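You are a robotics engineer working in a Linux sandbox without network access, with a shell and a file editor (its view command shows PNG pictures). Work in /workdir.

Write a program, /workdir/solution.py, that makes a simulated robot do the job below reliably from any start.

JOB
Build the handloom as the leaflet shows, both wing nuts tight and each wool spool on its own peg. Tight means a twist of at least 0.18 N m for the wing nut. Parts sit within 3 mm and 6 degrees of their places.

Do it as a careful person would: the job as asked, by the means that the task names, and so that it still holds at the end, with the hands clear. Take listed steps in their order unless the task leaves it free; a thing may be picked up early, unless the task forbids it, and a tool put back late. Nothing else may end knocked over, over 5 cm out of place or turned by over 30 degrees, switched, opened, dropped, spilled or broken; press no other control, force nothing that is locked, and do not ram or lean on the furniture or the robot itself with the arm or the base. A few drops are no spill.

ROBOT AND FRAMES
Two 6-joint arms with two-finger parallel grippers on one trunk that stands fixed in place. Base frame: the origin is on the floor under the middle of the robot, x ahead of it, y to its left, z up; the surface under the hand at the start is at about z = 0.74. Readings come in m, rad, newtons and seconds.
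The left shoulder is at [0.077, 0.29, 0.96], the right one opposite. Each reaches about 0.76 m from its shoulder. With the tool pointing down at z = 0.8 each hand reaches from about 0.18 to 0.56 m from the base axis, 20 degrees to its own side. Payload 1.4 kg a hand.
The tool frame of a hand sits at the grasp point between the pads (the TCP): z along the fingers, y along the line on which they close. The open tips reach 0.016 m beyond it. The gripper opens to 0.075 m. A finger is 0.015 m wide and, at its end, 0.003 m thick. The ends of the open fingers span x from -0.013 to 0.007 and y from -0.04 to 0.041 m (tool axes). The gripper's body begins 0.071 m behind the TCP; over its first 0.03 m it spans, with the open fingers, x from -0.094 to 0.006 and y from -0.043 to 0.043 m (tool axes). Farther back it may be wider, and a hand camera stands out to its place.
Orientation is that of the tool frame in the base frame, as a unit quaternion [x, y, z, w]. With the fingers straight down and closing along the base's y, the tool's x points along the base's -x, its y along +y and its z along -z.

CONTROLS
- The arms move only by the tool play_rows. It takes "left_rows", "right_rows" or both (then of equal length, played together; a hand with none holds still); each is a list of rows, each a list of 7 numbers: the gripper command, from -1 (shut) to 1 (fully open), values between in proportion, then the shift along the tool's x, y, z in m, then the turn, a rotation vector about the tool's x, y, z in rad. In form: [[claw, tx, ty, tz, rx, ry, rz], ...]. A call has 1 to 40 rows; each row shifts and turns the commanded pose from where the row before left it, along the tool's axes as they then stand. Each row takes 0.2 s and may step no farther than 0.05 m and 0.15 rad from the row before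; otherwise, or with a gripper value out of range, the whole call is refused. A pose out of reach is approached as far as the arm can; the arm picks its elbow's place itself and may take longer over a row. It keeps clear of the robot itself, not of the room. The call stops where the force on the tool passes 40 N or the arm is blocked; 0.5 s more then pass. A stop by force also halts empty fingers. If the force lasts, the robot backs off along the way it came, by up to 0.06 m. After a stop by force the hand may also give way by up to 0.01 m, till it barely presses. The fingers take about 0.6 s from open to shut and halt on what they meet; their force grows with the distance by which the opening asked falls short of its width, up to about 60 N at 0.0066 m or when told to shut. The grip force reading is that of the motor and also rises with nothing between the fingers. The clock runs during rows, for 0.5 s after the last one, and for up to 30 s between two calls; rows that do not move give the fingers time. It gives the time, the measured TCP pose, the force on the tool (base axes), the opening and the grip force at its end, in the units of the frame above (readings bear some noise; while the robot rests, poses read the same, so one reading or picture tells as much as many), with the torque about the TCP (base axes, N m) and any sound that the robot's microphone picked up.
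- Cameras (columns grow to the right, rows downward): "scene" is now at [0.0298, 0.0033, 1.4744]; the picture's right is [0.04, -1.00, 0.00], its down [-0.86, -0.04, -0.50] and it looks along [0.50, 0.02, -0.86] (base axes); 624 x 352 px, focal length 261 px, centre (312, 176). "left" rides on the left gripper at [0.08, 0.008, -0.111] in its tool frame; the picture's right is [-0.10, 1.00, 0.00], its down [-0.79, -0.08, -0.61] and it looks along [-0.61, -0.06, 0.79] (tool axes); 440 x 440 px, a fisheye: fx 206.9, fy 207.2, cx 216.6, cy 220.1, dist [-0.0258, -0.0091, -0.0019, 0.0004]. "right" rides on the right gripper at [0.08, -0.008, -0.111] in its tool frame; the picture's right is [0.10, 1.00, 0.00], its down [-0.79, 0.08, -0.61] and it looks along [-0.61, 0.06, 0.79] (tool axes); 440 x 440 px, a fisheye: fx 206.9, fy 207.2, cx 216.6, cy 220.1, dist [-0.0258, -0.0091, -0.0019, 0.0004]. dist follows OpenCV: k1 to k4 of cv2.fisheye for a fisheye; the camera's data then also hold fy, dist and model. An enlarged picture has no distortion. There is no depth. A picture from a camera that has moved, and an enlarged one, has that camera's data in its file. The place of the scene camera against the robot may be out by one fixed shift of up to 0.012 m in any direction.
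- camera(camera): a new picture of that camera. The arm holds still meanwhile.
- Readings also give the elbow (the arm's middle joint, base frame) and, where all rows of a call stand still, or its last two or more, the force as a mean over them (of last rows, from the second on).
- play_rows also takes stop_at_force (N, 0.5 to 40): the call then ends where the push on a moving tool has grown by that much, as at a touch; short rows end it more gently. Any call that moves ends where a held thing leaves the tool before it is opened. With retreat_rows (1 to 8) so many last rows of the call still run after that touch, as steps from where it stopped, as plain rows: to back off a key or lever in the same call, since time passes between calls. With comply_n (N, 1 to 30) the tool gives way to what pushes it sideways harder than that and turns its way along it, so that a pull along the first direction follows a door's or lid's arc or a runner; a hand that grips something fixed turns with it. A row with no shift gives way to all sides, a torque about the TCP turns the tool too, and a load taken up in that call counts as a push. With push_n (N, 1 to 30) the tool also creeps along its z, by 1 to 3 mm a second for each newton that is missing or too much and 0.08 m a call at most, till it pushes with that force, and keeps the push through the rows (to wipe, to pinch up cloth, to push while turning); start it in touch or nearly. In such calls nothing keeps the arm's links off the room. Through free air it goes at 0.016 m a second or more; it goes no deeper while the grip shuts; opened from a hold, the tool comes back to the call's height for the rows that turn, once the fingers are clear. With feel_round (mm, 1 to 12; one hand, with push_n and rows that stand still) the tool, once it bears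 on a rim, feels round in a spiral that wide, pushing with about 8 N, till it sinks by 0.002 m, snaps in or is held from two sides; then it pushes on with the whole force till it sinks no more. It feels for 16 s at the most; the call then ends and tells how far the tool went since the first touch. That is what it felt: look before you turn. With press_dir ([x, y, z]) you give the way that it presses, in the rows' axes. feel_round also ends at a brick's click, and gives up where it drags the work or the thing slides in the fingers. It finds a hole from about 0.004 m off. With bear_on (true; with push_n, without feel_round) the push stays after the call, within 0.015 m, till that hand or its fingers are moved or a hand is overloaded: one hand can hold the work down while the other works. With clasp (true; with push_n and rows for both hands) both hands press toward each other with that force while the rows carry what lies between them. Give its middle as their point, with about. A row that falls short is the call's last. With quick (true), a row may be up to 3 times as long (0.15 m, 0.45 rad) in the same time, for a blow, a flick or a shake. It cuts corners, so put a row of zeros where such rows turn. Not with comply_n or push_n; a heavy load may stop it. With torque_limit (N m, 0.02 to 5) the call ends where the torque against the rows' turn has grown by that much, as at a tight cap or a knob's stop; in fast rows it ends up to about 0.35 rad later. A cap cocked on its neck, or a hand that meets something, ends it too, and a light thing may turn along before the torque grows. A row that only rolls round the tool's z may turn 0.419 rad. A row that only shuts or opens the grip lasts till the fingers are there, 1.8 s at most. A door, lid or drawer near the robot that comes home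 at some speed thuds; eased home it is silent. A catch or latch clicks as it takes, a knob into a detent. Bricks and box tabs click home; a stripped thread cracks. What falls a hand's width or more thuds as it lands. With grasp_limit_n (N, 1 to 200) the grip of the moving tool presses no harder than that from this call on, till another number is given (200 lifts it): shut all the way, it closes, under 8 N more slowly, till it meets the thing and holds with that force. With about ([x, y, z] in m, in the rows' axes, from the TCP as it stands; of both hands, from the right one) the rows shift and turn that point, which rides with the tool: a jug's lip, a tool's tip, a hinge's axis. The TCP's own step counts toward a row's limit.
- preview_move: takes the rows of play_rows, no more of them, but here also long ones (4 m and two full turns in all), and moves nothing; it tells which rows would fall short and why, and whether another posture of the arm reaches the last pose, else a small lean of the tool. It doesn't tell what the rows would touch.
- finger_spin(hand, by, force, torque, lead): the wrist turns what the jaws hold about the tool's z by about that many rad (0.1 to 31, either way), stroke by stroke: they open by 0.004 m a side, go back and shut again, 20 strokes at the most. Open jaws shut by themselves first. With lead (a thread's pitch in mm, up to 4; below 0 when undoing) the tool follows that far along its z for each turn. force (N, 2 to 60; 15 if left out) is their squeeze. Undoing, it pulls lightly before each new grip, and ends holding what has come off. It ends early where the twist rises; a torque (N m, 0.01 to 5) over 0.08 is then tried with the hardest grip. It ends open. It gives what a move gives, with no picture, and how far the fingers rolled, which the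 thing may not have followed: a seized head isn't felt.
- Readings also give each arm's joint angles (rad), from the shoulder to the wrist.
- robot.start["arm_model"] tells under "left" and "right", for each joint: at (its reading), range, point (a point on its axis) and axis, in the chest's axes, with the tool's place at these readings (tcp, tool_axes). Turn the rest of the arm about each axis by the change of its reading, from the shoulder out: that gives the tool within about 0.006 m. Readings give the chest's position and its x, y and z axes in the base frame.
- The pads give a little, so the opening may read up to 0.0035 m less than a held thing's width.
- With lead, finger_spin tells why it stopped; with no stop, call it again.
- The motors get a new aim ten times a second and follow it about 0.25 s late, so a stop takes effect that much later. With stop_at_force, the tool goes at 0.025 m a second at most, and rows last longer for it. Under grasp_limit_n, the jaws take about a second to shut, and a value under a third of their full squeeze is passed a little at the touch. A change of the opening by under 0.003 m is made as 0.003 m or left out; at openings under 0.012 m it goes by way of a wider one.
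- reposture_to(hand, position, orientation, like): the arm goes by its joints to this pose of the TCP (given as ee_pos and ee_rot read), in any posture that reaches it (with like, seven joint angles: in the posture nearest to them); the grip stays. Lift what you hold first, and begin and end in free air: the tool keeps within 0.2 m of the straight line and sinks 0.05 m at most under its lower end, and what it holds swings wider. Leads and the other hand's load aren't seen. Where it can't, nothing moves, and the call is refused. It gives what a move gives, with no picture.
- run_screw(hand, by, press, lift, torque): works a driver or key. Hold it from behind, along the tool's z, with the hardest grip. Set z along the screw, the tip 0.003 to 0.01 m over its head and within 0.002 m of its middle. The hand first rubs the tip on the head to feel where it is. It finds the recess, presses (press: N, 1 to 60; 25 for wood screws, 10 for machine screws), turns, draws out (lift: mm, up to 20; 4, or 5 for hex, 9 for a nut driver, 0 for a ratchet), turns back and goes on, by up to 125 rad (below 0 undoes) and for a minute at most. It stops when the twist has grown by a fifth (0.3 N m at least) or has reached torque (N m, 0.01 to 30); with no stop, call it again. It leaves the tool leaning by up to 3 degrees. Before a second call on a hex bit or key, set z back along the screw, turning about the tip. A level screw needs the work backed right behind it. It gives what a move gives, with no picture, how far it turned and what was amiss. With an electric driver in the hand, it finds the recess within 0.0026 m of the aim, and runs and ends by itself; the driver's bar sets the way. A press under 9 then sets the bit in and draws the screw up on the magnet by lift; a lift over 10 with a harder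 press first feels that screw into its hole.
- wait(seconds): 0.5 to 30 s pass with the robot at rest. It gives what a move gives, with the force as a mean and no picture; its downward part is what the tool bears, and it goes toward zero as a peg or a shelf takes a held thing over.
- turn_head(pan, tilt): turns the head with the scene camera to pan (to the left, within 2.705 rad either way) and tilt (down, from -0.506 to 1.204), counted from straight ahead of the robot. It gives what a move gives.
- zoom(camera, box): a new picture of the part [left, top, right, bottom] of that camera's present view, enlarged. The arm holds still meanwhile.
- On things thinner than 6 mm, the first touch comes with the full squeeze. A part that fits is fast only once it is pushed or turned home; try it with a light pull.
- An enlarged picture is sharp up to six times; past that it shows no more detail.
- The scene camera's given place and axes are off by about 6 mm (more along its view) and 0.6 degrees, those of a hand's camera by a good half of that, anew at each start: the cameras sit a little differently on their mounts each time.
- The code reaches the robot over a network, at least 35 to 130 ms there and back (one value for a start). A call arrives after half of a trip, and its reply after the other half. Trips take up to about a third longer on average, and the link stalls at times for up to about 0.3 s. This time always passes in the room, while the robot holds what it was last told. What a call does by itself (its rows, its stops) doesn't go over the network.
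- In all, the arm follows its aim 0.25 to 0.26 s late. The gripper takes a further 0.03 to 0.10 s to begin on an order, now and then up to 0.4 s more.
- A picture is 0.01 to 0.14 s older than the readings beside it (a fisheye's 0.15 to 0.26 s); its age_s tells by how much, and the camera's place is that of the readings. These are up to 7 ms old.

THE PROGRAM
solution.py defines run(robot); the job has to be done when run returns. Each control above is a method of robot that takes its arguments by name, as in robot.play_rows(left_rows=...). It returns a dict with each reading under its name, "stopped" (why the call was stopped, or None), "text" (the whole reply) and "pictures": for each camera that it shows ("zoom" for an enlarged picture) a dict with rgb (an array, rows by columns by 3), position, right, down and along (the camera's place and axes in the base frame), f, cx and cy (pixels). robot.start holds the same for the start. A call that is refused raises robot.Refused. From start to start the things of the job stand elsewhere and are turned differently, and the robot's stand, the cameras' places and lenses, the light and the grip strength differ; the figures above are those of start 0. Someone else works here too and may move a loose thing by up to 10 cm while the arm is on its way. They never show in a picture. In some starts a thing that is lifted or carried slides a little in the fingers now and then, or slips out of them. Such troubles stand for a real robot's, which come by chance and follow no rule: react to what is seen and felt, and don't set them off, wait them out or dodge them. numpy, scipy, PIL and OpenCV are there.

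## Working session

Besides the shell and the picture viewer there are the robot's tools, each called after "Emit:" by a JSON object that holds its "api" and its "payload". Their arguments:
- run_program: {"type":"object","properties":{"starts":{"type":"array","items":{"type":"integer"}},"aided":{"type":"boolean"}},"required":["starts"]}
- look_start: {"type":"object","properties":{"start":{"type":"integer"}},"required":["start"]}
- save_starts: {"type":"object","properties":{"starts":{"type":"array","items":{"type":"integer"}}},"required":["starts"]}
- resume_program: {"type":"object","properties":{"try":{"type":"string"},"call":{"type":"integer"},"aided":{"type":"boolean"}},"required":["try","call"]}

Start 0 reads:
time_s: 0.0
left_ee_pos: [0.3044, 0.1373, 0.972]
left_ee_rot: [0.001, 1.0, -0.009, 0.003]
left_force: [0.5, -0.5, 0.2]
left_moment: [0.0, 0.0, 0.02]
left_finger_gap: 0.075
left_grasp_force: 0.0
left_joint angles: [0.508, 0.211, 0.0, 1.621, 1.293, 1.56, 0.506]
left_elbow: [0.1259, 0.2631, 1.2182]
right_ee_pos: [0.2701, -0.0523, 1.0047]
right_ee_rot: [-0.002, 1.0, 0.003, 0.007]
right_force: [-0.9, -1.0, -0.1]
right_moment: [0.0, 0.01, 0.01]
right_finger_gap: 0.075
right_grasp_force: 0.0
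right_joint angles: [0.775, 0.314, 0.0, 1.36, 1.454, 1.576, 0.773]
right_elbow: [0.1331, -0.2291, 1.211]
chest position: [0.0001, -0.0001, 0.96]
chest axes: [[1.0, 0.0004, 0.0], [-0.0004, 1.0, 0.0], [0.0, 0.0, 1.0]]
head pan, tilt: [0.042, 1.044]
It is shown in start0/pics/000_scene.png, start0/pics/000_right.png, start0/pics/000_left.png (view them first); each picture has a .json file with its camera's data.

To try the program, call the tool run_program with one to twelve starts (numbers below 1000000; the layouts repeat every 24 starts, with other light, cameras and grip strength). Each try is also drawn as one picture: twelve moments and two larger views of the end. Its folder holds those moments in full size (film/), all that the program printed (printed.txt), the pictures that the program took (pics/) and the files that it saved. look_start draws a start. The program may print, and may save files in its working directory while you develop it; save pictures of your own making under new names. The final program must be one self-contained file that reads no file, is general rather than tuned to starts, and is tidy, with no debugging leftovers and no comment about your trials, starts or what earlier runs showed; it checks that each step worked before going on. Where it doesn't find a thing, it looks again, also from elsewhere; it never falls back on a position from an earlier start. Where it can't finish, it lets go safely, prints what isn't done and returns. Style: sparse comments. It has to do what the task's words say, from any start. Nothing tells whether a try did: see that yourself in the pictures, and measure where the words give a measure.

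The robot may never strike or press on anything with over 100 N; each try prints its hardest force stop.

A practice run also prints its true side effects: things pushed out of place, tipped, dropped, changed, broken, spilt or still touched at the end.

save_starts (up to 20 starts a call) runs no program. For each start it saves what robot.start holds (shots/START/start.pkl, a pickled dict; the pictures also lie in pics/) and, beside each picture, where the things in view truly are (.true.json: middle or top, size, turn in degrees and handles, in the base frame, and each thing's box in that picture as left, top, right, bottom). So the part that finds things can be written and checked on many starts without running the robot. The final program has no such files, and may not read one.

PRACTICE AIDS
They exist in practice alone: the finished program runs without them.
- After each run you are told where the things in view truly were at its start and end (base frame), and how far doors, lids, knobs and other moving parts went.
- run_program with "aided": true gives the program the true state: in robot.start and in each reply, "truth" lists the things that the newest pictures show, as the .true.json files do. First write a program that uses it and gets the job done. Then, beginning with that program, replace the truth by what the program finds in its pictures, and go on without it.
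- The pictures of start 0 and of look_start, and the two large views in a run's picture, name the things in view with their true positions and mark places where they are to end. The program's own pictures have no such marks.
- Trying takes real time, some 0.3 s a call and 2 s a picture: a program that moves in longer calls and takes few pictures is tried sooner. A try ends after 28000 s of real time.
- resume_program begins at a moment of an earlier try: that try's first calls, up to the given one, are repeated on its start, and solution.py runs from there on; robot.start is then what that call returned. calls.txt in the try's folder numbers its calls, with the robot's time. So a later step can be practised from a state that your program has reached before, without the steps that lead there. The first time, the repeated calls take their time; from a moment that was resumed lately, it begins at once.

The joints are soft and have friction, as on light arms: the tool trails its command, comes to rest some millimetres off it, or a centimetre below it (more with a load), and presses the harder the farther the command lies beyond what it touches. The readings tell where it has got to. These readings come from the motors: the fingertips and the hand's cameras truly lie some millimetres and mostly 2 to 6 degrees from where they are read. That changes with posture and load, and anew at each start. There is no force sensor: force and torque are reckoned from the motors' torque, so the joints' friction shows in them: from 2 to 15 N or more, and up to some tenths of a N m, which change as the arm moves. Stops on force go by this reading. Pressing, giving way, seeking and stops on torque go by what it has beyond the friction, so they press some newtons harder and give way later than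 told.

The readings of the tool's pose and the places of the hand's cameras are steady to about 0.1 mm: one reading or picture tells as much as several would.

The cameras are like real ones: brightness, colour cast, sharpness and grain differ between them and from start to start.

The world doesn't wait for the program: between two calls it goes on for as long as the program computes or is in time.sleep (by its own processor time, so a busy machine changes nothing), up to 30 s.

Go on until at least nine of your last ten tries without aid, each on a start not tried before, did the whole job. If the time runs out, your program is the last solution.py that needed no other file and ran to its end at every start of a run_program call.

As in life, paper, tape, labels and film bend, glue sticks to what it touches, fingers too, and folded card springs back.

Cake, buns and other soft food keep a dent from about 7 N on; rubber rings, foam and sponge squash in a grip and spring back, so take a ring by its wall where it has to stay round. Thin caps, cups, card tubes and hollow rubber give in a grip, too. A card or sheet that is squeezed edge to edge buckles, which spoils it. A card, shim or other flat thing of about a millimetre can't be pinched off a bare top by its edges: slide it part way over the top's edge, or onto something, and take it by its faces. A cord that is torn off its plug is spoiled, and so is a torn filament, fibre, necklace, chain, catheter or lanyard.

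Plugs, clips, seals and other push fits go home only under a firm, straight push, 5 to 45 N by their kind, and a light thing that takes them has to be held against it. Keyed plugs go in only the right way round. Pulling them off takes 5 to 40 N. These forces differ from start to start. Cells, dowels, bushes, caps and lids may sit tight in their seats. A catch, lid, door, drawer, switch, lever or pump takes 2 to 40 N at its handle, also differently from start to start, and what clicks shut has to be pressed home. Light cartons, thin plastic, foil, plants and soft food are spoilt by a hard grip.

```bash
cd /workdir; ls -laR . | head -50; cat start0/pics/*.json; nproc; free -g; python3 -c "import cv2, scipy, numpy; print(cv2.__version__, scipy.__version__, numpy.__version__)"
```

```text
.:
total 16
drwxr-xr-x  4 agent agent 4096 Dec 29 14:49 .
drwxr-xr-x 22 root  root  4096 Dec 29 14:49 ..
drwxr-xr-x  2 agent agent 4096 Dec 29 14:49 pics
drwxr-xr-x  3 agent agent 4096 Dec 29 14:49 start0

./pics:
total 8
drwxr-xr-x 2 agent agent 4096 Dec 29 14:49 .
drwxr-xr-x 4 agent agent 4096 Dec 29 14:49 ..

./start0:
total 12
drwxr-xr-x 3 agent agent 4096 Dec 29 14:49 .
drwxr-xr-x 4 agent agent 4096 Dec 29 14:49 ..
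drwxr-xr-x 2 agent agent 4096 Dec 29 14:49 pics

./start0/pics:
total 976
drwxr-xr-x 2 agent agent   4096 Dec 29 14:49 .
drwxr-xr-x 3 agent agent   4096 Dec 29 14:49 ..
-rw-r--r-- 1 agent agent    276 Jan  1  1970 000_left.json
-rw-r--r-- 1 agent agent 289304 Jan  1  1970 000_left.png
-rw-r--r-- 1 agent agent    276 Jan  1  1970 000_right.json
-rw-r--r-- 1 agent agent 289326 Jan  1  1970 000_right.png
-rw-r--r-- 1 agent agent    197 Jan  1  1970 000_scene.json
-rw-r--r-- 1 agent agent 395368 Jan  1  1970 000_scene.png
{"position": [0.2229, 0.1487, 1.083], "right": [0.0986, 0.995, -0.0163], "down": [0.7827, -0.0675, 0.6187], "along": [0.6146, -0.0738, -0.7854], "f": 206.9, "cx": 216.6, "cy": 220.1, "fy": 207.2, "dist": [-0.0258, -0.0091, -0.0019, 0.0004], "model": "fisheye", "age_s": 0.252}{"position": [0.1889, -0.0617, 1.1146], "right": [-0.1005, 0.9949, 0.0045], "down": [0.779, 0.0759, 0.6224], "along": [0.6189, 0.0661, -0.7826], "f": 206.9, "cx": 216.6, "cy": 220.1, "fy": 207.2, "dist": [-0.0258, -0.0091, -0.0019, 0.0004], "model": "fisheye", "age_s": 0.231}{"position": [0.0298, 0.0033, 1.4744], "right": [0.0427, -0.9991, 0.0], "down": [-0.8634, -0.0369, -0.5032], "along": [0.5028, 0.0215, -0.8641], "f": 260.6, "cx": 312.0, "cy": 176.0, "age_s": 0.05}2
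               total        used        free      shared  buff/cache   available
Mem:               3           0           3           0           0           3
Swap:              0           0           0
4.12.0 1.16.1 2.3.5
```

View /workdir/start0/pics/000_scene.png

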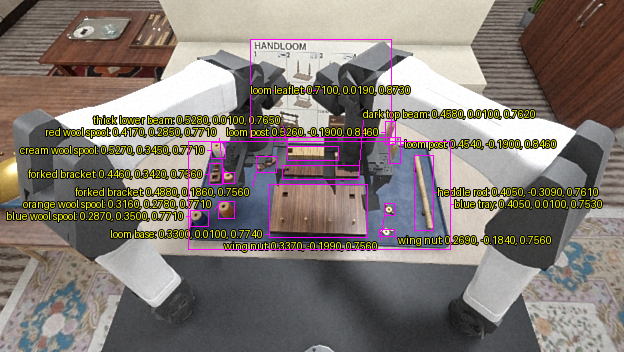

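View /workdir/start0/pics/000_right.png

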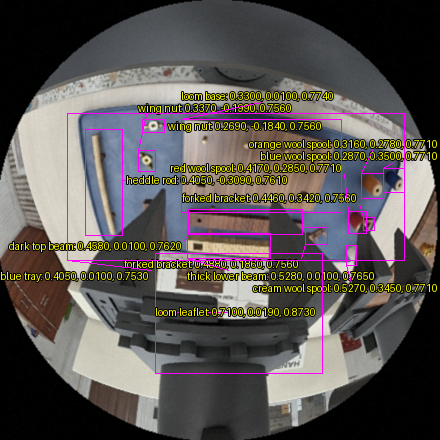

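View /workdir/start0/pics/000_left.png

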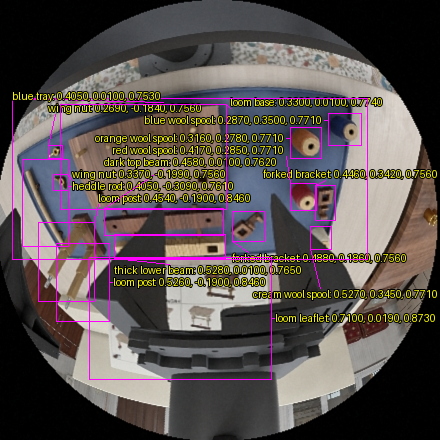

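Emit:
{"api": "save_starts", "payload": {"starts": [0,1,2,3,4,5,6,7,8,9,10,11]}}

```text
shots/0: start.pkl, pics/000_scene.true.json, pics/000_right.true.json, pics/000_left.true.json
shots/1: start.pkl, pics/000_scene.true.json, pics/000_right.true.json, pics/000_left.true.json
shots/2: start.pkl, pics/000_scene.true.json, pics/000_right.true.json, pics/000_left.true.json
shots/3: start.pkl, pics/000_scene.true.json, pics/000_right.true.json, pics/000_left.true.json
shots/4: start.pkl, pics/000_scene.true.json, pics/000_right.true.json, pics/000_left.true.json
shots/5: start.pkl, pics/000_scene.true.json, pics/000_right.true.json, pics/000_left.true.json
shots/6: start.pkl, pics/000_scene.true.json, pics/000_right.true.json, pics/000_left.true.json
shots/7: start.pkl, pics/000_scene.true.json, pics/000_right.true.json, pics/000_left.true.json
shots/8: start.pkl, pics/000_scene.true.json, pics/000_right.true.json, pics/000_left.true.json
shots/9: start.pkl, pics/000_scene.true.json, pics/000_right.true.json, pics/000_left.true.json
shots/10: start.pkl, pics/000_scene.true.json, pics/000_right.true.json, pics/000_left.true.json
shots/11: start.pkl, pics/000_scene.true.json, pics/000_right.true.json, pics/000_left.true.json
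```

Emit:
{"api": "look_start", "payload": {"start": 1}}

```text
time_s: 0.0
left_ee_pos: [0.316, 0.1082, 0.9719]
left_ee_rot: [0.001, 1.0, 0.007, -0.001]
left_force: [-0.3, -0.2, -0.2]
left_moment: [-0.03, -0.02, 0.0]
left_finger_gap: 0.0751
left_grasp_force: 0.1
left_joint angles: [0.574, 0.333, 0.0, 1.468, 1.351, 1.581, 0.572]
left_elbow: [0.1491, 0.2419, 1.2091]
right_ee_pos: [0.23, -0.4986, 0.9702]
right_ee_rot: [0.002, 1.0, -0.001, -0.002]
right_force: [-0.2, -0.2, 0.2]
right_moment: [-0.01, 0.0, 0.03]
right_finger_gap: 0.0751
right_grasp_force: 0.2
right_joint angles: [-0.747, 0.079, 0.0, 1.784, 1.281, 1.574, -0.744]
right_elbow: [0.0898, -0.3279, 1.223]
chest position: [0.0001, 0.0001, 0.96]
chest axes: [[1.0, 0.0, 0.0], [0.0, 1.0, 0.0], [0.0, 0.0, 1.0]]
head pan, tilt: [-0.272, 0.995]
pictures: runs/002_start1/pics/000_scene.png, runs/002_start1/pics/000_right.png, runs/002_start1/pics/000_left.png
```

```bash
cd /workdir; cat shots/0/pics/000_scene.true.json; echo; python3 -c "
import pickle
s=pickle.load(open('shots/0/start.pkl','rb'))
for k,v in s.items():
    if k=='pictures':
        for c,p in v.items(): print(c,{a:(b if a!='rgb' else b.shape) for a,b in p.items()})
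    else: print(k,':',v)
"
```

```text
{"time_s": 0.0, "things": [{"name": "loom post", "centre": [0.454, -0.19, 0.846], "size": [0.026, 0.026, 0.198], "yaw": -90.0, "tilt": 0, "foot_top_z": [0.747, 0.945], "box": [389, 137, 400, 163]}, {"name": "forked bracket", "centre": [0.488, 0.186, 0.756], "size": [0.032, 0.066, 0.021], "yaw": -136.0, "tilt": 0, "foot_top_z": [0.746, 0.767], "box": [256, 156, 276, 172]}, {"name": "loom post", "centre": [0.526, -0.19, 0.846], "size": [0.026, 0.026, 0.198], "yaw": -90.0, "tilt": 0, "foot_top_z": [0.747, 0.945], "box": [385, 121, 395, 144]}, {"name": "forked bracket", "centre": [0.446, 0.342, 0.756], "size": [0.032, 0.066, 0.021], "yaw": 96.0, "tilt": 0, "foot_top_z": [0.746, 0.767], "box": [209, 163, 222, 184]}, {"name": "thick lower beam", "centre": [0.528, 0.01, 0.765], "size": [0.25, 0.034, 0.022], "yaw": -90.0, "tilt": 0, "foot_top_z": [0.754, 0.776], "box": [287, 146, 338, 160]}, {"name": "heddle rod", "centre": [0.405, -0.309, 0.761], "size": [0.25, 0.014, 0.014], "yaw": 0.0, "tilt": 9, "foot_top_z": [0.753, 0.769], "box": [414, 155, 433, 230]}, {"name": "dark top beam", "centre": [0.458, 0.01, 0.762], "size": [0.25, 0.034, 0.016], "yaw": -90.0, "tilt": 0, "foot_top_z": [0.754, 0.77], "box": [282, 165, 359, 179]}, {"name": "red wool spool", "centre": [0.417, 0.285, 0.771], "size": [0.037, 0.035, 0.05], "yaw": -95.0, "tilt": 0, "foot_top_z": [0.746, 0.796], "box": [223, 172, 234, 183]}, {"name": "blue wool spool", "centre": [0.287, 0.35, 0.771], "size": [0.037, 0.035, 0.05], "yaw": 112.0, "tilt": 0, "foot_top_z": [0.746, 0.796], "box": [190, 210, 208, 226]}, {"name": "cream wool spool", "centre": [0.527, 0.345, 0.771], "size": [0.037, 0.035, 0.05], "yaw": -80.0, "tilt": 0, "foot_top_z": [0.746, 0.796], "box": [211, 142, 225, 158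]}, {"name": "orange wool spool", "centre": [0.316, 0.278, 0.771], "size": [0.037, 0.035, 0.05], "yaw": 155.0, "tilt": 0, "foot_top_z": [0.746, 0.796], "box": [218, 201, 234, 218]}, {"name": "wing nut", "centre": [0.269, -0.184, 0.756], "size": [0.041, 0.017, 0.02], "yaw": 97.0, "tilt": 0, "foot_top_z": [0.746, 0.766], "box": [379, 229, 394, 236]}, {"name": "wing nut", "centre": [0.337, -0.199, 0.756], "size": [0.041, 0.017, 0.02], "yaw": -147.0, "tilt": 0, "foot_top_z": [0.746, 0.766], "box": [384, 203, 394, 215]}, {"name": "loom base", "centre": [0.33, 0.01, 0.774], "size": [0.27, 0.15, 0.056], "yaw": -90.0, "tilt": 0, "foot_top_z": [0.746, 0.802], "box": [269, 184, 367, 237]}, {"name": "blue tray", "centre": [0.405, 0.01, 0.753], "size": [0.74, 0.35, 0.027], "yaw": -90.0, "tilt": 0, "foot_top_z": [0.74, 0.767], "box": [188, 141, 450, 249]}, {"name": "loom leaflet", "centre": [0.71, 0.019, 0.873], "size": [0.42, 0.193, 0.265], "yaw": -91.0, "tilt": 0, "foot_top_z": [0.74, 1.005], "box": [250, 39, 391, 137]}]}
stopped : None
text : time_s: 0.0
left_ee_pos: [0.3044, 0.1373, 0.972]
left_ee_rot: [0.001, 1.0, -0.009, 0.003]
left_force: [0.5, -0.5, 0.2]
left_moment: [0.0, 0.0, 0.02]
left_finger_gap: 0.075
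left_grasp_force: 0.0
left_joint angles: [0.508, 0.211, 0.0, 1.621, 1.293, 1.56, 0.506]
left_elbow: [0.1259, 0.2631, 1.2182]
right_ee_pos: [0.2701, -0.0523, 1.0047]
right_ee_rot: [-0.002, 1.0, 0.003, 0.007]
right_force: [-0.9, -1.0, -0.1]
right_moment: [0.0, 0.01, 0.01]
right_finger_gap: 0.075
right_grasp_force: 0.0
right_joint angles: [0.775, 0.314, 0.0, 1.36, 1.454, 1.576, 0.773]
right_elbow: [0.1331, -0.2291, 1.211]
chest position: [0.0001, -0.0001, 0.96]
chest axes: [[1.0, 0.0004, 0.0], [-0.0004, 1.0, 0.0], [0.0, 0.0, 1.0]]
head pan, tilt: [0.042, 1.044]
time_s : 0.0
left_ee_pos : [0.3044, 0.1373, 0.972]
left_ee_rot : [0.001, 1.0, -0.009, 0.003]
left_force : [0.5, -0.5, 0.2]
left_moment : [0.0, 0.0, 0.02]
left_finger_gap : 0.075
left_grasp_force : 0.0
left_joint angles : [0.508, 0.211, 0.0, 1.621, 1.293, 1.56, 0.506]
left_elbow : [0.1259, 0.2631, 1.2182]
right_ee_pos : [0.2701, -0.0523, 1.0047]
right_ee_rot : [-0.002, 1.0, 0.003, 0.007]
right_force : [-0.9, -1.0, -0.1]
right_moment : [0.0, 0.01, 0.01]
right_finger_gap : 0.075
right_grasp_force : 0.0
right_joint angles : [0.775, 0.314, 0.0, 1.36, 1.454, 1.576, 0.773]
right_elbow : [0.1331, -0.2291, 1.211]
chest position : [0.0001, -0.0001, 0.96]
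chest axes : [[1.0, 0.0004, 0.0], [-0.0004, 1.0, 0.0], [0.0, 0.0, 1.0]]
head pan, tilt : [0.042, 1.044]
scene {'position': array([0.0298, 0.0033, 1.4744]), 'right': array([ 0.0427, -0.9991,  0.    ]), 'down': array([-0.8634, -0.0369, -0.5032]), 'along': array([ 0.5028,  0.0215, -0.8641]), 'f': 260.6, 'cx': 312.0, 'cy': 176.0, 'age_s': 0.05, 'rgb': (352, 624, 3)}
right {'position': array([ 0.1889, -0.0617,  1.1146]), 'right': array([-0.1005,  0.9949,  0.0045]), 'down': array([0.779 , 0.0759, 0.6224]), 'along': array([ 0.6189,  0.0661, -0.7826]), 'f': 206.9, 'cx': 216.6, 'cy': 220.1, 'fy': 207.2, 'dist': array([-0.0258, -0.0091, -0.0019,  0.0004]), 'model': 'fisheye', 'age_s': 0.231, 'rgb': (440, 440, 3)}
left {'position': array([0.2229, 0.1487, 1.083 ]), 'right': array([ 0.0986,  0.995 , -0.0163]), 'down': array([ 0.7827, -0.0675,  0.6187]), 'along': array([ 0.6146, -0.0738, -0.7854]), 'f': 206.9, 'cx': 216.6, 'cy': 220.1, 'fy': 207.2, 'dist': array([-0.0258, -0.0091, -0.0019,  0.0004]), 'model': 'fisheye', 'age_s': 0.252, 'rgb': (440, 440, 3)}
arm_model : {'left': {'at': [0.50841, 0.21136, 0.00017, 1.62141, 1.29381, 1.55963, 0.50667], 'range': [[-2.58309, 3.01942], [-1.53589, 2.05949], [0.0, 0.0], [0.03491, 3.05433], [-1.53589, 1.53589], [0.03491, 3.10669], [-2.05949, 2.05949]], 'point': [[0.06, 0.3, -0.0409], [0.0775, 0.2902, 0.0], [0.0775, 0.2902, 0.0], [0.1258, 0.2633, 0.2581], [0.3461, 0.1405, 0.2526], [0.3816, 0.1208, 0.1792], [0.3474, 0.1394, 0.1433]], 'axis': [[0.0, 0.0, -1.0], [0.4868, 0.8735, 0.0], [0.0, 0.0, 0.0], [0.4868, 0.8735, 0.0], [0.4868, 0.8735, 0.0], [0.8734, -0.4868, 0.0149], [-0.0076, 0.0171, 0.9998]], 'slides': [False, False, False, False, False, False, False], 'tcp': [0.3044, 0.1372, 0.012], 'tool_axes': [[-1.0, 0.0018, -0.0076], [0.002, 0.9999, -0.0171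], [0.0076, -0.0171, -0.9998]]}, 'right': {'at': [0.7751, 0.31433, 0.0, 1.35979, 1.45368, 1.57603, 0.77266], 'range': [[-2.58309, 3.01942], [-1.53589, 2.05949], [0.0, 0.0], [0.03491, 3.05433], [-1.53589, 1.53589], [0.03491, 3.10669], [-2.05949, 2.05949]], 'point': [[0.06, -0.3, -0.0409], [0.0743, -0.286, 0.0], [0.0743, -0.286, 0.0], [0.1326, -0.2289, 0.2511], [0.3111, -0.054, 0.2855], [0.34, -0.0257, 0.212], [0.3123, -0.0531, 0.1762]], 'axis': [[0.0, 0.0, 1.0], [-0.6998, 0.7143, 0.0], [0.0, 0.0, 0.0], [-0.6998, 0.7143, 0.0], [-0.6998, 0.7143, 0.0], [-0.7143, -0.6998, -0.0139], [0.0136, 0.006, -0.9999]], 'slides': [False, False, False, False, False, False, False], 'tcp': [0.2701, -0.0524, 0.0446], 'tool_axes': [[-0.9999, -0.0025, -0.0136], [-0.0026, 1.0, 0.0059], [0.0136, 0.006, -0.9999]]}}
```

View /workdir/runs/002_start1/pics/000_scene.png

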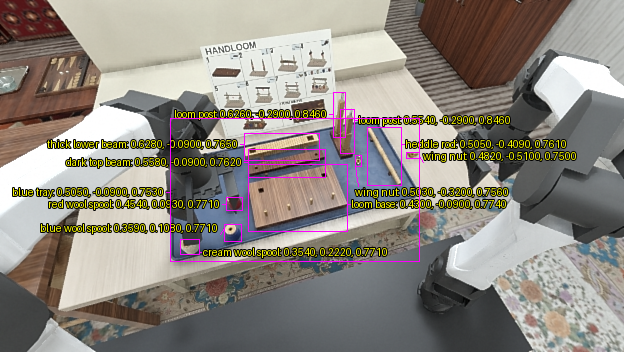

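Emit:
{"api": "save_starts", "payload": {"starts": [12,13,14,15,16,17,18,19,20,21,22,23]}}

```text
shots/12: start.pkl, pics/000_scene.true.json, pics/000_right.true.json, pics/000_left.true.json
shots/13: start.pkl, pics/000_scene.true.json, pics/000_right.true.json, pics/000_left.true.json
shots/14: start.pkl, pics/000_scene.true.json, pics/000_right.true.json, pics/000_left.true.json
shots/15: start.pkl, pics/000_scene.true.json, pics/000_right.true.json, pics/000_left.true.json
shots/16: start.pkl, pics/000_scene.true.json, pics/000_right.true.json, pics/000_left.true.json
shots/17: start.pkl, pics/000_scene.true.json, pics/000_right.true.json, pics/000_left.true.json
shots/18: start.pkl, pics/000_scene.true.json, pics/000_right.true.json, pics/000_left.true.json
shots/19: start.pkl, pics/000_scene.true.json, pics/000_right.true.json, pics/000_left.true.json
shots/20: start.pkl, pics/000_scene.true.json, pics/000_right.true.json, pics/000_left.true.json
shots/21: start.pkl, pics/000_scene.true.json, pics/000_right.true.json, pics/000_left.true.json
shots/22: start.pkl, pics/000_scene.true.json, pics/000_right.true.json, pics/000_left.true.json
shots/23: start.pkl, pics/000_scene.true.json, pics/000_right.true.json, pics/000_left.true.json
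```

```bash
cd /workdir; cat > tab.py <<'E'
import json,pickle,glob,sys
for s in range(24):
    try: st=pickle.load(open(f'shots/{s}/start.pkl','rb'))
    except: continue
    th={}
    for c in ['scene','left','right']:
        for t in json.load(open(f'shots/{s}/pics/000_{c}.true.json'))['things']:
            th[(t['name'],tuple(t['centre']))]=t
    print('=== start',s,'L',st['left_ee_pos'],'R',st['right_ee_pos'],'head',st['head pan, tilt'],'chest',st['chest position'], 'f',st['pictures']['scene']['f'])
    for k in sorted(th):
        t=th[k]; print('   %-18s'%t['name'],t['centre'],t['size'],t['yaw'],t['tilt'],t['foot_top_z'], {a:b for a,b in t.items() if a not in ('name','centre','size','yaw','tilt','foot_top_z','box')} or '')
E
python3 tab.py | head -220
```

```text
=== start 0 L [0.3044, 0.1373, 0.972] R [0.2701, -0.0523, 1.0047] head [0.042, 1.044] chest [0.0001, -0.0001, 0.96] f 260.6
   blue tray          [0.405, 0.01, 0.753] [0.74, 0.35, 0.027] -90.0 0 [0.74, 0.767] 
   blue wool spool    [0.287, 0.35, 0.771] [0.037, 0.035, 0.05] 112.0 0 [0.746, 0.796] 
   cream wool spool   [0.527, 0.345, 0.771] [0.037, 0.035, 0.05] -80.0 0 [0.746, 0.796] 
   dark top beam      [0.458, 0.01, 0.762] [0.25, 0.034, 0.016] -90.0 0 [0.754, 0.77] 
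   forked bracket     [0.446, 0.342, 0.756] [0.032, 0.066, 0.021] 96.0 0 [0.746, 0.767] 
   forked bracket     [0.488, 0.186, 0.756] [0.032, 0.066, 0.021] -136.0 0 [0.746, 0.767] 
   heddle rod         [0.405, -0.309, 0.761] [0.25, 0.014, 0.014] 0.0 9 [0.753, 0.769] 
   loom base          [0.33, 0.01, 0.774] [0.27, 0.15, 0.056] -90.0 0 [0.746, 0.802] 
   loom leaflet       [0.71, 0.019, 0.873] [0.42, 0.193, 0.265] -91.0 0 [0.74, 1.005] 
   loom post          [0.454, -0.19, 0.846] [0.026, 0.026, 0.198] -90.0 0 [0.747, 0.945] 
   loom post          [0.526, -0.19, 0.846] [0.026, 0.026, 0.198] -90.0 0 [0.747, 0.945] 
   orange wool spool  [0.316, 0.278, 0.771] [0.037, 0.035, 0.05] 155.0 0 [0.746, 0.796] 
   red wool spool     [0.417, 0.285, 0.771] [0.037, 0.035, 0.05] -95.0 0 [0.746, 0.796] 
   thick lower beam   [0.528, 0.01, 0.765] [0.25, 0.034, 0.022] -90.0 0 [0.754, 0.776] 
   wing nut           [0.269, -0.184, 0.756] [0.041, 0.017, 0.02] 97.0 0 [0.746, 0.766] 
   wing nut           [0.337, -0.199, 0.756] [0.041, 0.017, 0.02] -147.0 0 [0.746, 0.766] 
=== start 1 L [0.316, 0.1082, 0.9719] R [0.23, -0.4986, 0.9702] head [-0.272, 0.995] chest [0.0001, 0.0001, 0.96] f 267.1
   blue tray          [0.505, -0.09, 0.753] [0.74, 0.35, 0.027] -90.0 0 [0.74, 0.767] 
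   blue wool spool    [0.359, 0.108, 0.771] [0.037, 0.035, 0.05] 104.0 0 [0.746, 0.796] 
   cream wool spool   [0.354, 0.222, 0.771] [0.037, 0.035, 0.05] -59.0 0 [0.746, 0.796] 
   dark top beam      [0.558, -0.09, 0.762] [0.25, 0.034, 0.016] -90.0 0 [0.754, 0.77] 
   forked bracket     [0.584, 0.197, 0.756] [0.032, 0.066, 0.021] 89.0 0 [0.746, 0.767] 
   forked bracket     [0.589, 0.097, 0.756] [0.032, 0.066, 0.021] -88.0 0 [0.746, 0.767] 
   heddle rod         [0.505, -0.409, 0.761] [0.25, 0.014, 0.014] 0.0 9 [0.753, 0.769] 
   loom base          [0.43, -0.09, 0.774] [0.27, 0.15, 0.056] -90.0 0 [0.746, 0.802] 
   loom post          [0.554, -0.29, 0.846] [0.026, 0.026, 0.198] -90.0 0 [0.747, 0.945] 
   loom post          [0.626, -0.29, 0.846] [0.026, 0.026, 0.198] -90.0 0 [0.747, 0.945] 
   orange wool spool  [0.497, 0.256, 0.771] [0.037, 0.035, 0.05] 134.0 0 [0.746, 0.796] 
   red wool spool     [0.454, 0.093, 0.771] [0.037, 0.035, 0.05] -155.0 0 [0.746, 0.796] 
   thick lower beam   [0.628, -0.09, 0.765] [0.25, 0.034, 0.022] -90.0 0 [0.754, 0.776] 
   wing nut           [0.482, -0.51, 0.75] [0.041, 0.017, 0.02] 68.0 0 [0.74, 0.76] 
   wing nut           [0.503, -0.32, 0.756] [0.041, 0.017, 0.02] -28.0 0 [0.746, 0.766] 
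=== start 2 L [0.2713, 0.4511, 0.9955] R [0.255, -0.4747, 0.97] head [-0.323, 1.105] chest [-0.0, -0.0001, 0.9599] f 211.6
   blue wool spool    [0.369, 0.204, 0.771] [0.037, 0.035, 0.05] 172.0 0 [0.746, 0.796] 
   cream wool spool   [0.453, 0.184, 0.771] [0.037, 0.035, 0.05] -150.0 0 [0.746, 0.796] 
   dark top beam      [0.508, -0.04, 0.762] [0.25, 0.034, 0.016] -90.0 0 [0.754, 0.77] 
   forked bracket     [0.357, 0.291, 0.756] [0.032, 0.066, 0.021] -88.0 0 [0.746, 0.767] 
   forked bracket     [0.586, 0.277, 0.756] [0.032, 0.066, 0.021] 84.0 0 [0.746, 0.767] 
   heddle rod         [0.455, -0.359, 0.761] [0.25, 0.014, 0.014] 0.0 9 [0.753, 0.769] 
   loom post          [0.504, -0.24, 0.846] [0.026, 0.026, 0.198] -90.0 0 [0.747, 0.945] 
   loom post          [0.576, -0.24, 0.846] [0.026, 0.026, 0.198] -90.0 0 [0.747, 0.945] 
   orange wool spool  [0.259, 0.166, 0.765] [0.037, 0.035, 0.05] 146.0 0 [0.74, 0.79] 
   red wool spool     [0.559, 0.171, 0.771] [0.037, 0.035, 0.05] -108.0 0 [0.746, 0.796] 
   thick lower beam   [0.578, -0.04, 0.765] [0.25, 0.034, 0.022] -90.0 0 [0.754, 0.776] 
   wing nut           [0.308, -0.284, 0.756] [0.041, 0.017, 0.02] -46.0 0 [0.746, 0.766] 
   wing nut           [0.582, -0.308, 0.756] [0.041, 0.017, 0.02] 109.0 0 [0.746, 0.766] 
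=== start 3 L [0.281, 0.1798, 1.0309] R [0.2803, -0.4424, 0.9923] head [0.031, 0.972] chest [-0.0, -0.0, 0.9601] f 270.3
   blue tray          [0.519, 0.046, 0.753] [0.74, 0.35, 0.027] -90.0 0 [0.74, 0.767] 
   blue wool spool    [0.314, 0.33, 0.765] [0.037, 0.035, 0.05] 27.0 0 [0.74, 0.79] 
   cream wool spool   [0.445, 0.329, 0.771] [0.037, 0.035, 0.05] -63.0 0 [0.746, 0.796] 
   dark top beam      [0.572, 0.046, 0.762] [0.25, 0.034, 0.016] -90.0 0 [0.754, 0.77] 
   forked bracket     [0.55, 0.239, 0.756] [0.032, 0.066, 0.021] -2.0 0 [0.746, 0.767] 
   forked bracket     [0.64, 0.307, 0.756] [0.032, 0.066, 0.021] -126.0 0 [0.746, 0.767] 
   heddle rod         [0.519, -0.273, 0.761] [0.25, 0.014, 0.014] 0.0 9 [0.753, 0.769] 
   loom base          [0.444, 0.046, 0.774] [0.27, 0.15, 0.056] -90.0 0 [0.746, 0.802] 
   loom post          [0.568, -0.154, 0.846] [0.026, 0.026, 0.198] -90.0 0 [0.747, 0.945] 
   loom post          [0.64, -0.154, 0.846] [0.026, 0.026, 0.198] -90.0 0 [0.747, 0.945] 
   orange wool spool  [0.429, 0.264, 0.771] [0.037, 0.035, 0.05] -33.0 0 [0.746, 0.796] 
   red wool spool     [0.313, 0.097, 0.765] [0.037, 0.035, 0.05] 169.0 0 [0.74, 0.79] 
   thick lower beam   [0.642, 0.046, 0.765] [0.25, 0.034, 0.022] -90.0 0 [0.754, 0.776] 
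   wing nut           [0.324, -0.123, 0.75] [0.041, 0.017, 0.02] 71.0 0 [0.74, 0.76] 
   wing nut           [0.559, -0.225, 0.756] [0.041, 0.017, 0.02] 159.0 0 [0.746, 0.766] 
=== start 4 L [0.3131, 0.1145, 0.9716] R [0.2583, -0.473, 0.9978] head [-0.023, 0.805] chest [-0.0, -0.0001, 0.96] f 211.3
   blue tray          [0.455, -0.04, 0.753] [0.74, 0.35, 0.027] -90.0 0 [0.74, 0.767] 
   blue wool spool    [0.519, 0.303, 0.771] [0.037, 0.035, 0.05] -34.0 0 [0.746, 0.796] 
   cream wool spool   [0.378, 0.271, 0.771] [0.037, 0.035, 0.05] -5.0 0 [0.746, 0.796] 
   dark top beam      [0.508, -0.04, 0.762] [0.25, 0.034, 0.016] -90.0 0 [0.754, 0.77] 
   forked bracket     [0.558, 0.16, 0.756] [0.032, 0.066, 0.021] -90.0 0 [0.746, 0.767] 
   forked bracket     [0.59, 0.229, 0.756] [0.032, 0.066, 0.021] 119.0 0 [0.746, 0.767] 
   heddle rod         [0.455, -0.359, 0.761] [0.25, 0.014, 0.014] 0.0 9 [0.753, 0.769] 
   loom base          [0.38, -0.04, 0.774] [0.27, 0.15, 0.056] -90.0 0 [0.746, 0.802] 
   loom post          [0.504, -0.24, 0.846] [0.026, 0.026, 0.198] -90.0 0 [0.747, 0.945] 
   loom post          [0.576, -0.24, 0.846] [0.026, 0.026, 0.198] -90.0 0 [0.747, 0.945] 
   orange wool spool  [0.479, 0.174, 0.771] [0.037, 0.035, 0.05] 9.0 0 [0.746, 0.796] 
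   red wool spool     [0.363, 0.167, 0.771] [0.037, 0.035, 0.05] 63.0 0 [0.746, 0.796] 
   thick lower beam   [0.578, -0.04, 0.765] [0.25, 0.034, 0.022] -90.0 0 [0.754, 0.776] 
   wing nut           [0.384, -0.248, 0.756] [0.041, 0.017, 0.02] 33.0 0 [0.746, 0.766] 
   wing nut           [0.512, -0.287, 0.756] [0.041, 0.017, 0.02] 154.0 0 [0.746, 0.766] 
=== start 5 L [0.2967, 0.154, 1.0186] R [0.2679, -0.0714, 1.0149] head [0.063, 0.902] chest [0.0001, -0.0001, 0.9602] f 217.4
   blue tray          [0.455, 0.01, 0.753] [0.74, 0.35, 0.027] -90.0 0 [0.74, 0.767] 
   blue wool spool    [0.261, 0.204, 0.765] [0.037, 0.035, 0.05] -117.0 0 [0.74, 0.79] 
   cream wool spool   [0.311, 0.306, 0.771] [0.037, 0.035, 0.05] 180.0 0 [0.746, 0.796] 
   dark top beam      [0.508, 0.01, 0.762] [0.25, 0.034, 0.016] -90.0 0 [0.754, 0.77] 
   forked bracket     [0.367, 0.334, 0.756] [0.032, 0.066, 0.021] -170.0 0 [0.746, 0.767] 
   forked bracket     [0.507, 0.215, 0.756] [0.032, 0.066, 0.021] 175.0 0 [0.746, 0.767] 
   heddle rod         [0.455, -0.309, 0.761] [0.25, 0.014, 0.014] 0.0 9 [0.753, 0.769] 
   loom base          [0.38, 0.01, 0.774] [0.27, 0.15, 0.056] -90.0 0 [0.746, 0.802] 
   loom post          [0.504, -0.19, 0.846] [0.026, 0.026, 0.198] -90.0 0 [0.747, 0.945] 
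   loom post          [0.576, -0.19, 0.846] [0.026, 0.026, 0.198] -90.0 0 [0.747, 0.945] 
   orange wool spool  [0.261, -0.05, 0.765] [0.037, 0.035, 0.05] 113.0 0 [0.74, 0.79] 
   red wool spool     [0.381, 0.231, 0.771] [0.037, 0.035, 0.05] -159.0 0 [0.746, 0.796] 
   thick lower beam   [0.578, 0.01, 0.765] [0.25, 0.034, 0.022] -90.0 0 [0.754, 0.776] 
   wing nut           [0.25, -0.176, 0.75] [0.041, 0.017, 0.02] 81.0 0 [0.74, 0.76] 
   wing nut           [0.344, -0.176, 0.756] [0.041, 0.017, 0.02] -170.0 0 [0.746, 0.766] 
=== start 6 L [0.2936, 0.4056, 0.9687] R [0.2887, -0.2682, 1.007] head [-0.314, 0.867] chest [-0.0, 0.0001, 0.9598] f 247.4
   blue tray          [0.455, -0.14, 0.753] [0.74, 0.35, 0.027] -90.0 0 [0.74, 0.767] 
   blue wool spool    [0.404, 0.05, 0.771] [0.037, 0.035, 0.05] 157.0 0 [0.746, 0.796] 
   brass weight of 500 g [0.55, 0.65, 0.779] [0.041, 0.041, 0.057] 90.0 0 [0.75, 0.807] 
   cream wool spool   [0.371, 0.117, 0.771] [0.037, 0.035, 0.05] -176.0 0 [0.746, 0.796] 
   dark top beam      [0.508, -0.14, 0.762] [0.25, 0.034, 0.016] -90.0 0 [0.754, 0.77] 
   forked bracket     [0.504, 0.19, 0.756] [0.032, 0.066, 0.021] -173.0 0 [0.746, 0.767] 
   forked bracket     [0.537, 0.047, 0.756] [0.032, 0.066, 0.021] 77.0 0 [0.746, 0.767] 
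   heddle rod         [0.455, -0.459, 0.761] [0.25, 0.014, 0.014] 0.0 9 [0.753, 0.769] 
   loom base          [0.38, -0.14, 0.774] [0.27, 0.15, 0.056] -90.0 0 [0.746, 0.802] 
   loom post          [0.504, -0.34, 0.846] [0.026, 0.026, 0.198] -90.0 0 [0.747, 0.945] 
   loom post          [0.576, -0.34, 0.846] [0.026, 0.026, 0.198] -90.0 0 [0.747, 0.945] 
   orange wool spool  [0.53, 0.113, 0.771] [0.037, 0.035, 0.05] 81.0 0 [0.746, 0.796] 
   red wool spool     [0.429, 0.193, 0.771] [0.037, 0.035, 0.05] 25.0 0 [0.746, 0.796] 
   thick lower beam   [0.578, -0.14, 0.765] [0.25, 0.034, 0.022] -90.0 0 [0.754, 0.776] 
   wing nut           [0.341, -0.592, 0.75] [0.041, 0.017, 0.02] -123.0 0 [0.74, 0.76] 
   wing nut           [0.45, -0.413, 0.756] [0.041, 0.017, 0.02] 127.0 0 [0.746, 0.766] 
=== start 7 L [0.2627, 0.087, 1.0022] R [0.3529, -0.2587, 0.9715] head [-0.218, 1.007] chest [0.0, -0.0001, 0.9601] f 252.4
   blue tray          [0.455, -0.09, 0.753] [0.74, 0.35, 0.027] -90.0 0 [0.74, 0.767] 
   blue wool spool    [0.306, 0.2, 0.771] [0.037, 0.035, 0.05] 131.0 0 [0.746, 0.796] 
   cream wool spool   [0.383, 0.187, 0.771] [0.037, 0.035, 0.05] 100.0 0 [0.746, 0.796] 
   dark top beam      [0.508, -0.09, 0.762] [0.25, 0.034, 0.016] -90.0 0 [0.754, 0.77] 
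   forked bracket     [0.468, 0.109, 0.756] [0.032, 0.066, 0.021] 73.0 0 [0.746, 0.767] 
   forked bracket     [0.513, 0.233, 0.756] [0.032, 0.066, 0.021] -144.0 0 [0.746, 0.767] 
   heddle rod         [0.455, -0.409, 0.761] [0.25, 0.014, 0.014] 0.0 9 [0.753, 0.769] 
   loom base          [0.38, -0.09, 0.774] [0.27, 0.15, 0.056] -90.0 0 [0.746, 0.802] 
   loom post          [0.504, -0.29, 0.846] [0.026, 0.026, 0.198] -90.0 0 [0.747, 0.945] 
   loom post          [0.576, -0.29, 0.846] [0.026, 0.026, 0.198] -90.0 0 [0.747, 0.945] 
   orange wool spool  [0.323, 0.131, 0.771] [0.037, 0.035, 0.05] 47.0 0 [0.746, 0.796] 
   red wool spool     [0.442, 0.235, 0.771] [0.037, 0.035, 0.05] -175.0 0 [0.746, 0.796] 
   thick lower beam   [0.578, -0.09, 0.765] [0.25, 0.034, 0.022] -90.0 0 [0.754, 0.776] 
   wing nut           [0.304, -0.329, 0.756] [0.041, 0.017, 0.02] 104.0 0 [0.746, 0.766] 
   wing nut           [0.539, -0.361, 0.756] [0.041, 0.017, 0.02] -54.0 0 [0.746, 0.766] 
=== start 8 L [0.2488, 0.4793, 0.9702] R [0.2767, -0.4448, 0.9696] head [-0.054, 0.901] chest [0.0002, -0.0001, 0.9601] f 273.9
   blue wool spool    [0.671, 0.329, 0.765] [0.037, 0.035, 0.05] 142.0 0 [0.74, 0.79] 
   cream wool spool   [0.309, 0.35, 0.771] [0.037, 0.035, 0.05] -59.0 0 [0.746, 0.796] 
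   dark top beam      [0.508, 0.01, 0.762] [0.25, 0.034, 0.016] -90.0 0 [0.754, 0.77] 
   forked bracket     [0.538, 0.188, 0.756] [0.032, 0.066, 0.021] -15.0 0 [0.746, 0.767] 
   forked bracket     [0.555, 0.302, 0.756] [0.032, 0.066, 0.021] -45.0 0 [0.746, 0.767] 
   heddle rod         [0.455, -0.309, 0.761] [0.25, 0.014, 0.014] 0.0 9 [0.753, 0.769] 
   loom post          [0.504, -0.19, 0.846] [0.026, 0.026, 0.198] -90.0 0 [0.747, 0.945] 
   loom post          [0.576, -0.19, 0.846] [0.026, 0.026, 0.198] -90.0 0 [0.747, 0.945] 
   orange wool spool  [0.379, 0.247, 0.771] [0.037, 0.035, 0.05] -131.0 0 [0.746, 0.796] 
   red wool spool     [0.474, 0.257, 0.771] [0.037, 0.035, 0.05] -113.0 0 [0.746, 0.796] 
   thick lower beam   [0.562, 0.003, 0.765] [0.25, 0.034, 0.022] -91.0 0 [0.754, 0.776] 
   wing nut           [0.339, -0.229, 0.756] [0.041, 0.017, 0.02] 155.0 0 [0.746, 0.766] 
   wing nut           [0.468, -0.244, 0.756] [0.041, 0.017, 0.02] 153.0 0 [0.746, 0.766] 
=== start 9 L [0.2628, 0.4671, 0.9688] R [0.2621, -0.4607, 0.9912] head [-0.211, 1.056] chest [-0.0002, 0.0001, 0.96] f 274.5
   blue wool spool    [0.459, 0.154, 0.771] [0.037, 0.035, 0.05] -158.0 0 [0.746, 0.796] 
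   brass weight of 500 g [0.55, 0.75, 0.779] [0.041, 0.041, 0.057] 90.0 0 [0.75, 0.807] 
   cream wool spool   [0.433, 0.306, 0.771] [0.037, 0.035, 0.05] -17.0 1 [0.746, 0.797] 
   dark top beam      [0.508, -0.04, 0.762] [0.25, 0.034, 0.016] -90.0 0 [0.754, 0.77] 
   forked bracket     [0.492, 0.277, 0.756] [0.032, 0.066, 0.021] 171.0 0 [0.746, 0.767] 
   forked bracket     [0.564, 0.297, 0.756] [0.032, 0.066, 0.021] -99.0 0 [0.746, 0.767] 
   heddle rod         [0.455, -0.359, 0.761] [0.25, 0.014, 0.014] 0.0 9 [0.753, 0.769] 
   loom post          [0.504, -0.24, 0.846] [0.026, 0.026, 0.198] -90.0 0 [0.747, 0.945] 
   loom post          [0.576, -0.24, 0.846] [0.026, 0.026, 0.198] -90.0 0 [0.747, 0.945] 
   orange wool spool  [0.703, 0.231, 0.765] [0.037, 0.035, 0.05] 99.0 0 [0.74, 0.79] 
   red wool spool     [0.314, 0.242, 0.771] [0.037, 0.035, 0.05] 145.0 0 [0.746, 0.796] 
   thick lower beam   [0.578, -0.04, 0.765] [0.25, 0.034, 0.022] -90.0 0 [0.754, 0.776] 
   wing nut           [0.264, -0.243, 0.75] [0.041, 0.017, 0.02] -45.0 0 [0.74, 0.76] 
   wing nut           [0.431, -0.503, 0.75] [0.041, 0.017, 0.02] -14.0 0 [0.74, 0.76] 
=== start 10 L [0.2393, 0.4828, 1.0233] R [0.3189, -0.0961, 0.9719] head [0.038, 1.073] chest [0.0, -0.0, 0.9602] f 273.2
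   blue tray          [0.405, 0.01, 0.753] [0.74, 0.35, 0.027] -90.0 0 [0.74, 0.767] 
   blue wool spool    [0.269, 0.272, 0.771] [0.037, 0.035, 0.05] 65.0 0 [0.746, 0.796] 
   cream wool spool   [0.295, 0.349, 0.771] [0.037, 0.035, 0.05] 176.0 0 [0.746, 0.796] 
   dark top beam      [0.458, 0.01, 0.762] [0.25, 0.034, 0.016] -90.0 0 [0.754, 0.77] 
   forked bracket     [0.396, 0.303, 0.756] [0.032, 0.066, 0.021] 2.0 0 [0.746, 0.767] 
   forked bracket     [0.468, 0.318, 0.756] [0.032, 0.066, 0.021] 175.0 0 [0.746, 0.767] 
   heddle rod         [0.405, -0.309, 0.761] [0.25, 0.014, 0.014] 0.0 9 [0.753, 0.769] 
   loom base          [0.33, 0.01, 0.774] [0.27, 0.15, 0.056] -90.0 0 [0.746, 0.802] 
   loom leaflet       [0.708, 0.027, 0.873] [0.42, 0.193, 0.265] -90.0 0 [0.74, 1.005] 
   loom post          [0.454, -0.19, 0.846] [0.026, 0.026, 0.198] -90.0 0 [0.747, 0.945] 
   loom post          [0.526, -0.19, 0.846] [0.026, 0.026, 0.198] -90.0 0 [0.747, 0.945] 
   orange wool spool  [0.536, 0.264, 0.771] [0.037, 0.035, 0.05] 147.0 0 [0.746, 0.796] 
   red wool spool     [0.397, 0.402, 0.765] [0.037, 0.035, 0.05] -58.0 0 [0.74, 0.79] 
   thick lower beam   [0.528, 0.01, 0.765] [0.25, 0.034, 0.022] -90.0 0 [0.754, 0.776] 
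   wing nut           [0.207, -0.234, 0.75] [0.041, 0.017, 0.02] -68.0 0 [0.74, 0.76] 
   wing nut           [0.295, -0.214, 0.756] [0.041, 0.017, 0.02] -175.0 0 [0.746, 0.766] 
=== start 11 L [0.2888, 0.425, 0.9701] R [0.3135, -0.2432, 0.9951] head [-0.419, 0.963] chest [-0.0, 0.0001, 0.96] f 286.6
   blue tray          [0.505, -0.09, 0.753] [0.74, 0.35, 0.027] -90.0 0 [0.74, 0.767] 
   blue wool spool    [0.42, 0.083, 0.771] [0.037, 0.035, 0.05] -118.0 0 [0.746, 0.796] 
   cream wool spool   [0.427, 0.18, 0.771] [0.037, 0.035, 0.05] -146.0 0 [0.746, 0.796] 
   dark top beam      [0.558, -0.09, 0.762] [0.25, 0.034, 0.016] -90.0 0 [0.754, 0.77] 
   forked bracket     [0.566, 0.246, 0.756] [0.032, 0.066, 0.021] -78.0 0 [0.746, 0.767] 
   forked bracket     [0.58, 0.107, 0.756] [0.032, 0.066, 0.021] -30.0 0 [0.746, 0.767] 
   heddle rod         [0.505, -0.409, 0.761] [0.25, 0.014, 0.014] 0.0 9 [0.753, 0.769] 
   loom base          [0.43, -0.09, 0.774] [0.27, 0.15, 0.056] -90.0 0 [0.746, 0.802] 
   loom post          [0.554, -0.29, 0.846] [0.026, 0.026, 0.198] -90.0 0 [0.747, 0.945] 
   loom post          [0.626, -0.29, 0.846] [0.026, 0.026, 0.198] -90.0 0 [0.747, 0.945] 
   orange wool spool  [0.704, 0.215, 0.765] [0.037, 0.035, 0.05] 32.0 0 [0.74, 0.79] 
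   red wool spool     [0.505, 0.131, 0.771] [0.037, 0.035, 0.05] 28.0 0 [0.746, 0.796] 
   thick lower beam   [0.628, -0.09, 0.765] [0.25, 0.034, 0.022] -90.0 0 [0.754, 0.776] 
   wing nut           [0.401, -0.517, 0.75] [0.041, 0.017, 0.02] -41.0 0 [0.74, 0.76] 
   wing nut           [0.478, -0.368, 0.756] [0.041, 0.017, 0.02] 3.0 0 [0.746, 0.766] 
=== start 12 L [0.2987, 0.1501, 0.9705] R [0.2779, -0.4369, 0.9695] head [0.051, 1.025] chest [0.0, 0.0001, 0.9601] f 271.0
   blue tray          [0.455, 0.06, 0.753] [0.74, 0.35, 0.027] -90.0 0 [0.74, 0.767] 
   blue wool spool    [0.261, 0.191, 0.765] [0.037, 0.035, 0.05] -55.0 0 [0.74, 0.79] 
   cream wool spool   [0.436, 0.328, 0.771] [0.037, 0.035, 0.05] -46.0 0 [0.746, 0.796] 
   dark top beam      [0.509, 0.106, 0.762] [0.25, 0.034, 0.016] 91.0 0 [0.754, 0.77] 
   forked bracket     [0.535, 0.328, 0.756] [0.032, 0.066, 0.021] 140.0 0 [0.746, 0.767] 
   forked bracket     [0.605, 0.324, 0.756] [0.032, 0.066, 0.021] 5.0 0 [0.746, 0.767] 
   heddle rod         [0.455, -0.259, 0.761] [0.25, 0.014, 0.014] 0.0 9 [0.753, 0.769] 
   loom base          [0.38, 0.06, 0.774] [0.27, 0.15, 0.056] -90.0 0 [0.746, 0.802] 
   loom post          [0.504, -0.14, 0.846] [0.026, 0.026, 0.198] -90.0 0 [0.747, 0.945] 
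   loom post          [0.576, -0.14, 0.846] [0.026, 0.026, 0.198] -90.0 0 [0.747, 0.945] 
   orange wool spool  [0.31, 0.405, 0.771] [0.037, 0.035, 0.05] 71.0 0 [0.746, 0.796] 
   red wool spool     [0.467, 0.406, 0.771] [0.037, 0.035, 0.05] 74.0 0 [0.746, 0.796] 
   thick lower beam   [0.578, 0.06, 0.765] [0.25, 0.034, 0.022] -90.0 0 [0.754, 0.776] 
   wing nut           [0.409, -0.336, 0.75] [0.041, 0.017, 0.02] -138.0 0 [0.74, 0.76] 
   wing nut           [0.523, -0.21, 0.756] [0.041, 0.017, 0.02] -82.0 0 [0.746, 0.766] 
=== start 13 L [0.3172, 0.1019, 0.9725] R [0.3033, -0.1375, 0.9713] head [-0.101, 1.014] chest [0.0001, -0.0, 0.96] f 268.6
   blue tray          [0.455, -0.04, 0.753] [0.74, 0.35, 0.027] -90.0 0 [0.74, 0.767] 
   blue wool spool    [0.501, 0.304, 0.771] [0.037, 0.035, 0.05] -39.0 0 [0.746, 0.796] 
   cream wool spool   [0.373, 0.188, 0.771] [0.037, 0.035, 0.05] -148.0 0 [0.746, 0.796] 
   dark top beam      [0.508, -0.04, 0.762] [0.25, 0.034, 0.016] -90.0 0 [0.754, 0.77] 
   forked bracket     [0.474, 0.165, 0.756] [0.032, 0.066, 0.021] 108.0 0 [0.746, 0.767] 
   forked bracket     [0.709, 0.237, 0.75] [0.032, 0.066, 0.021] -174.0 0 [0.74, 0.761] 
   heddle rod         [0.455, -0.359, 0.761] [0.25, 0.014, 0.014] 0.0 9 [0.753, 0.769] 
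   loom base          [0.38, -0.04, 0.774] [0.27, 0.15, 0.056] -90.0 0 [0.746, 0.802] 
   loom post          [0.504, -0.24, 0.846] [0.026, 0.026, 0.198] -90.0 0 [0.747, 0.945] 
   loom post          [0.576, -0.24, 0.846] [0.026, 0.026, 0.198] -90.0 0 [0.747, 0.945] 
   orange wool spool  [0.572, 0.252, 0.771] [0.037, 0.035, 0.05] -139.0 0 [0.746, 0.796] 
   red wool spool     [0.305, 0.295, 0.771] [0.037, 0.035, 0.05] -107.0 0 [0.746, 0.796] 
   thick lower beam   [0.578, -0.04, 0.765] [0.25, 0.034, 0.022] -90.0 0 [0.754, 0.776] Traceback (most recent call last):
  File "/workdir/tab.py", line 11, in <module>
    t=th[k]; print('   %-18s'%t['name'],t['centre'],t['size'],t['yaw'],t['tilt'],t['foot_top_z'], {a:b for a,b in t.items() if a not in ('name','centre','size','yaw','tilt','foot_top_z','box')} or '')
             ~~~~~^^^^^^^^^^^^^^^^^^^^^^^^^^^^^^^^^^^^^^^^^^^^^^^^^^^^^^^^^^^^^^^^^^^^^^^^^^^^^^^^^^^^^^^^^^^^^^^^^^^^^^^^^^^^^^^^^^^^^^^^^^^^^^^^^^^^^^^^^^^^^^^^^^^^^^^^^^^^^^^^^^^^^^^^^^^^^^^^^^^^^^
BrokenPipeError: [Errno 32] Broken pipe
```

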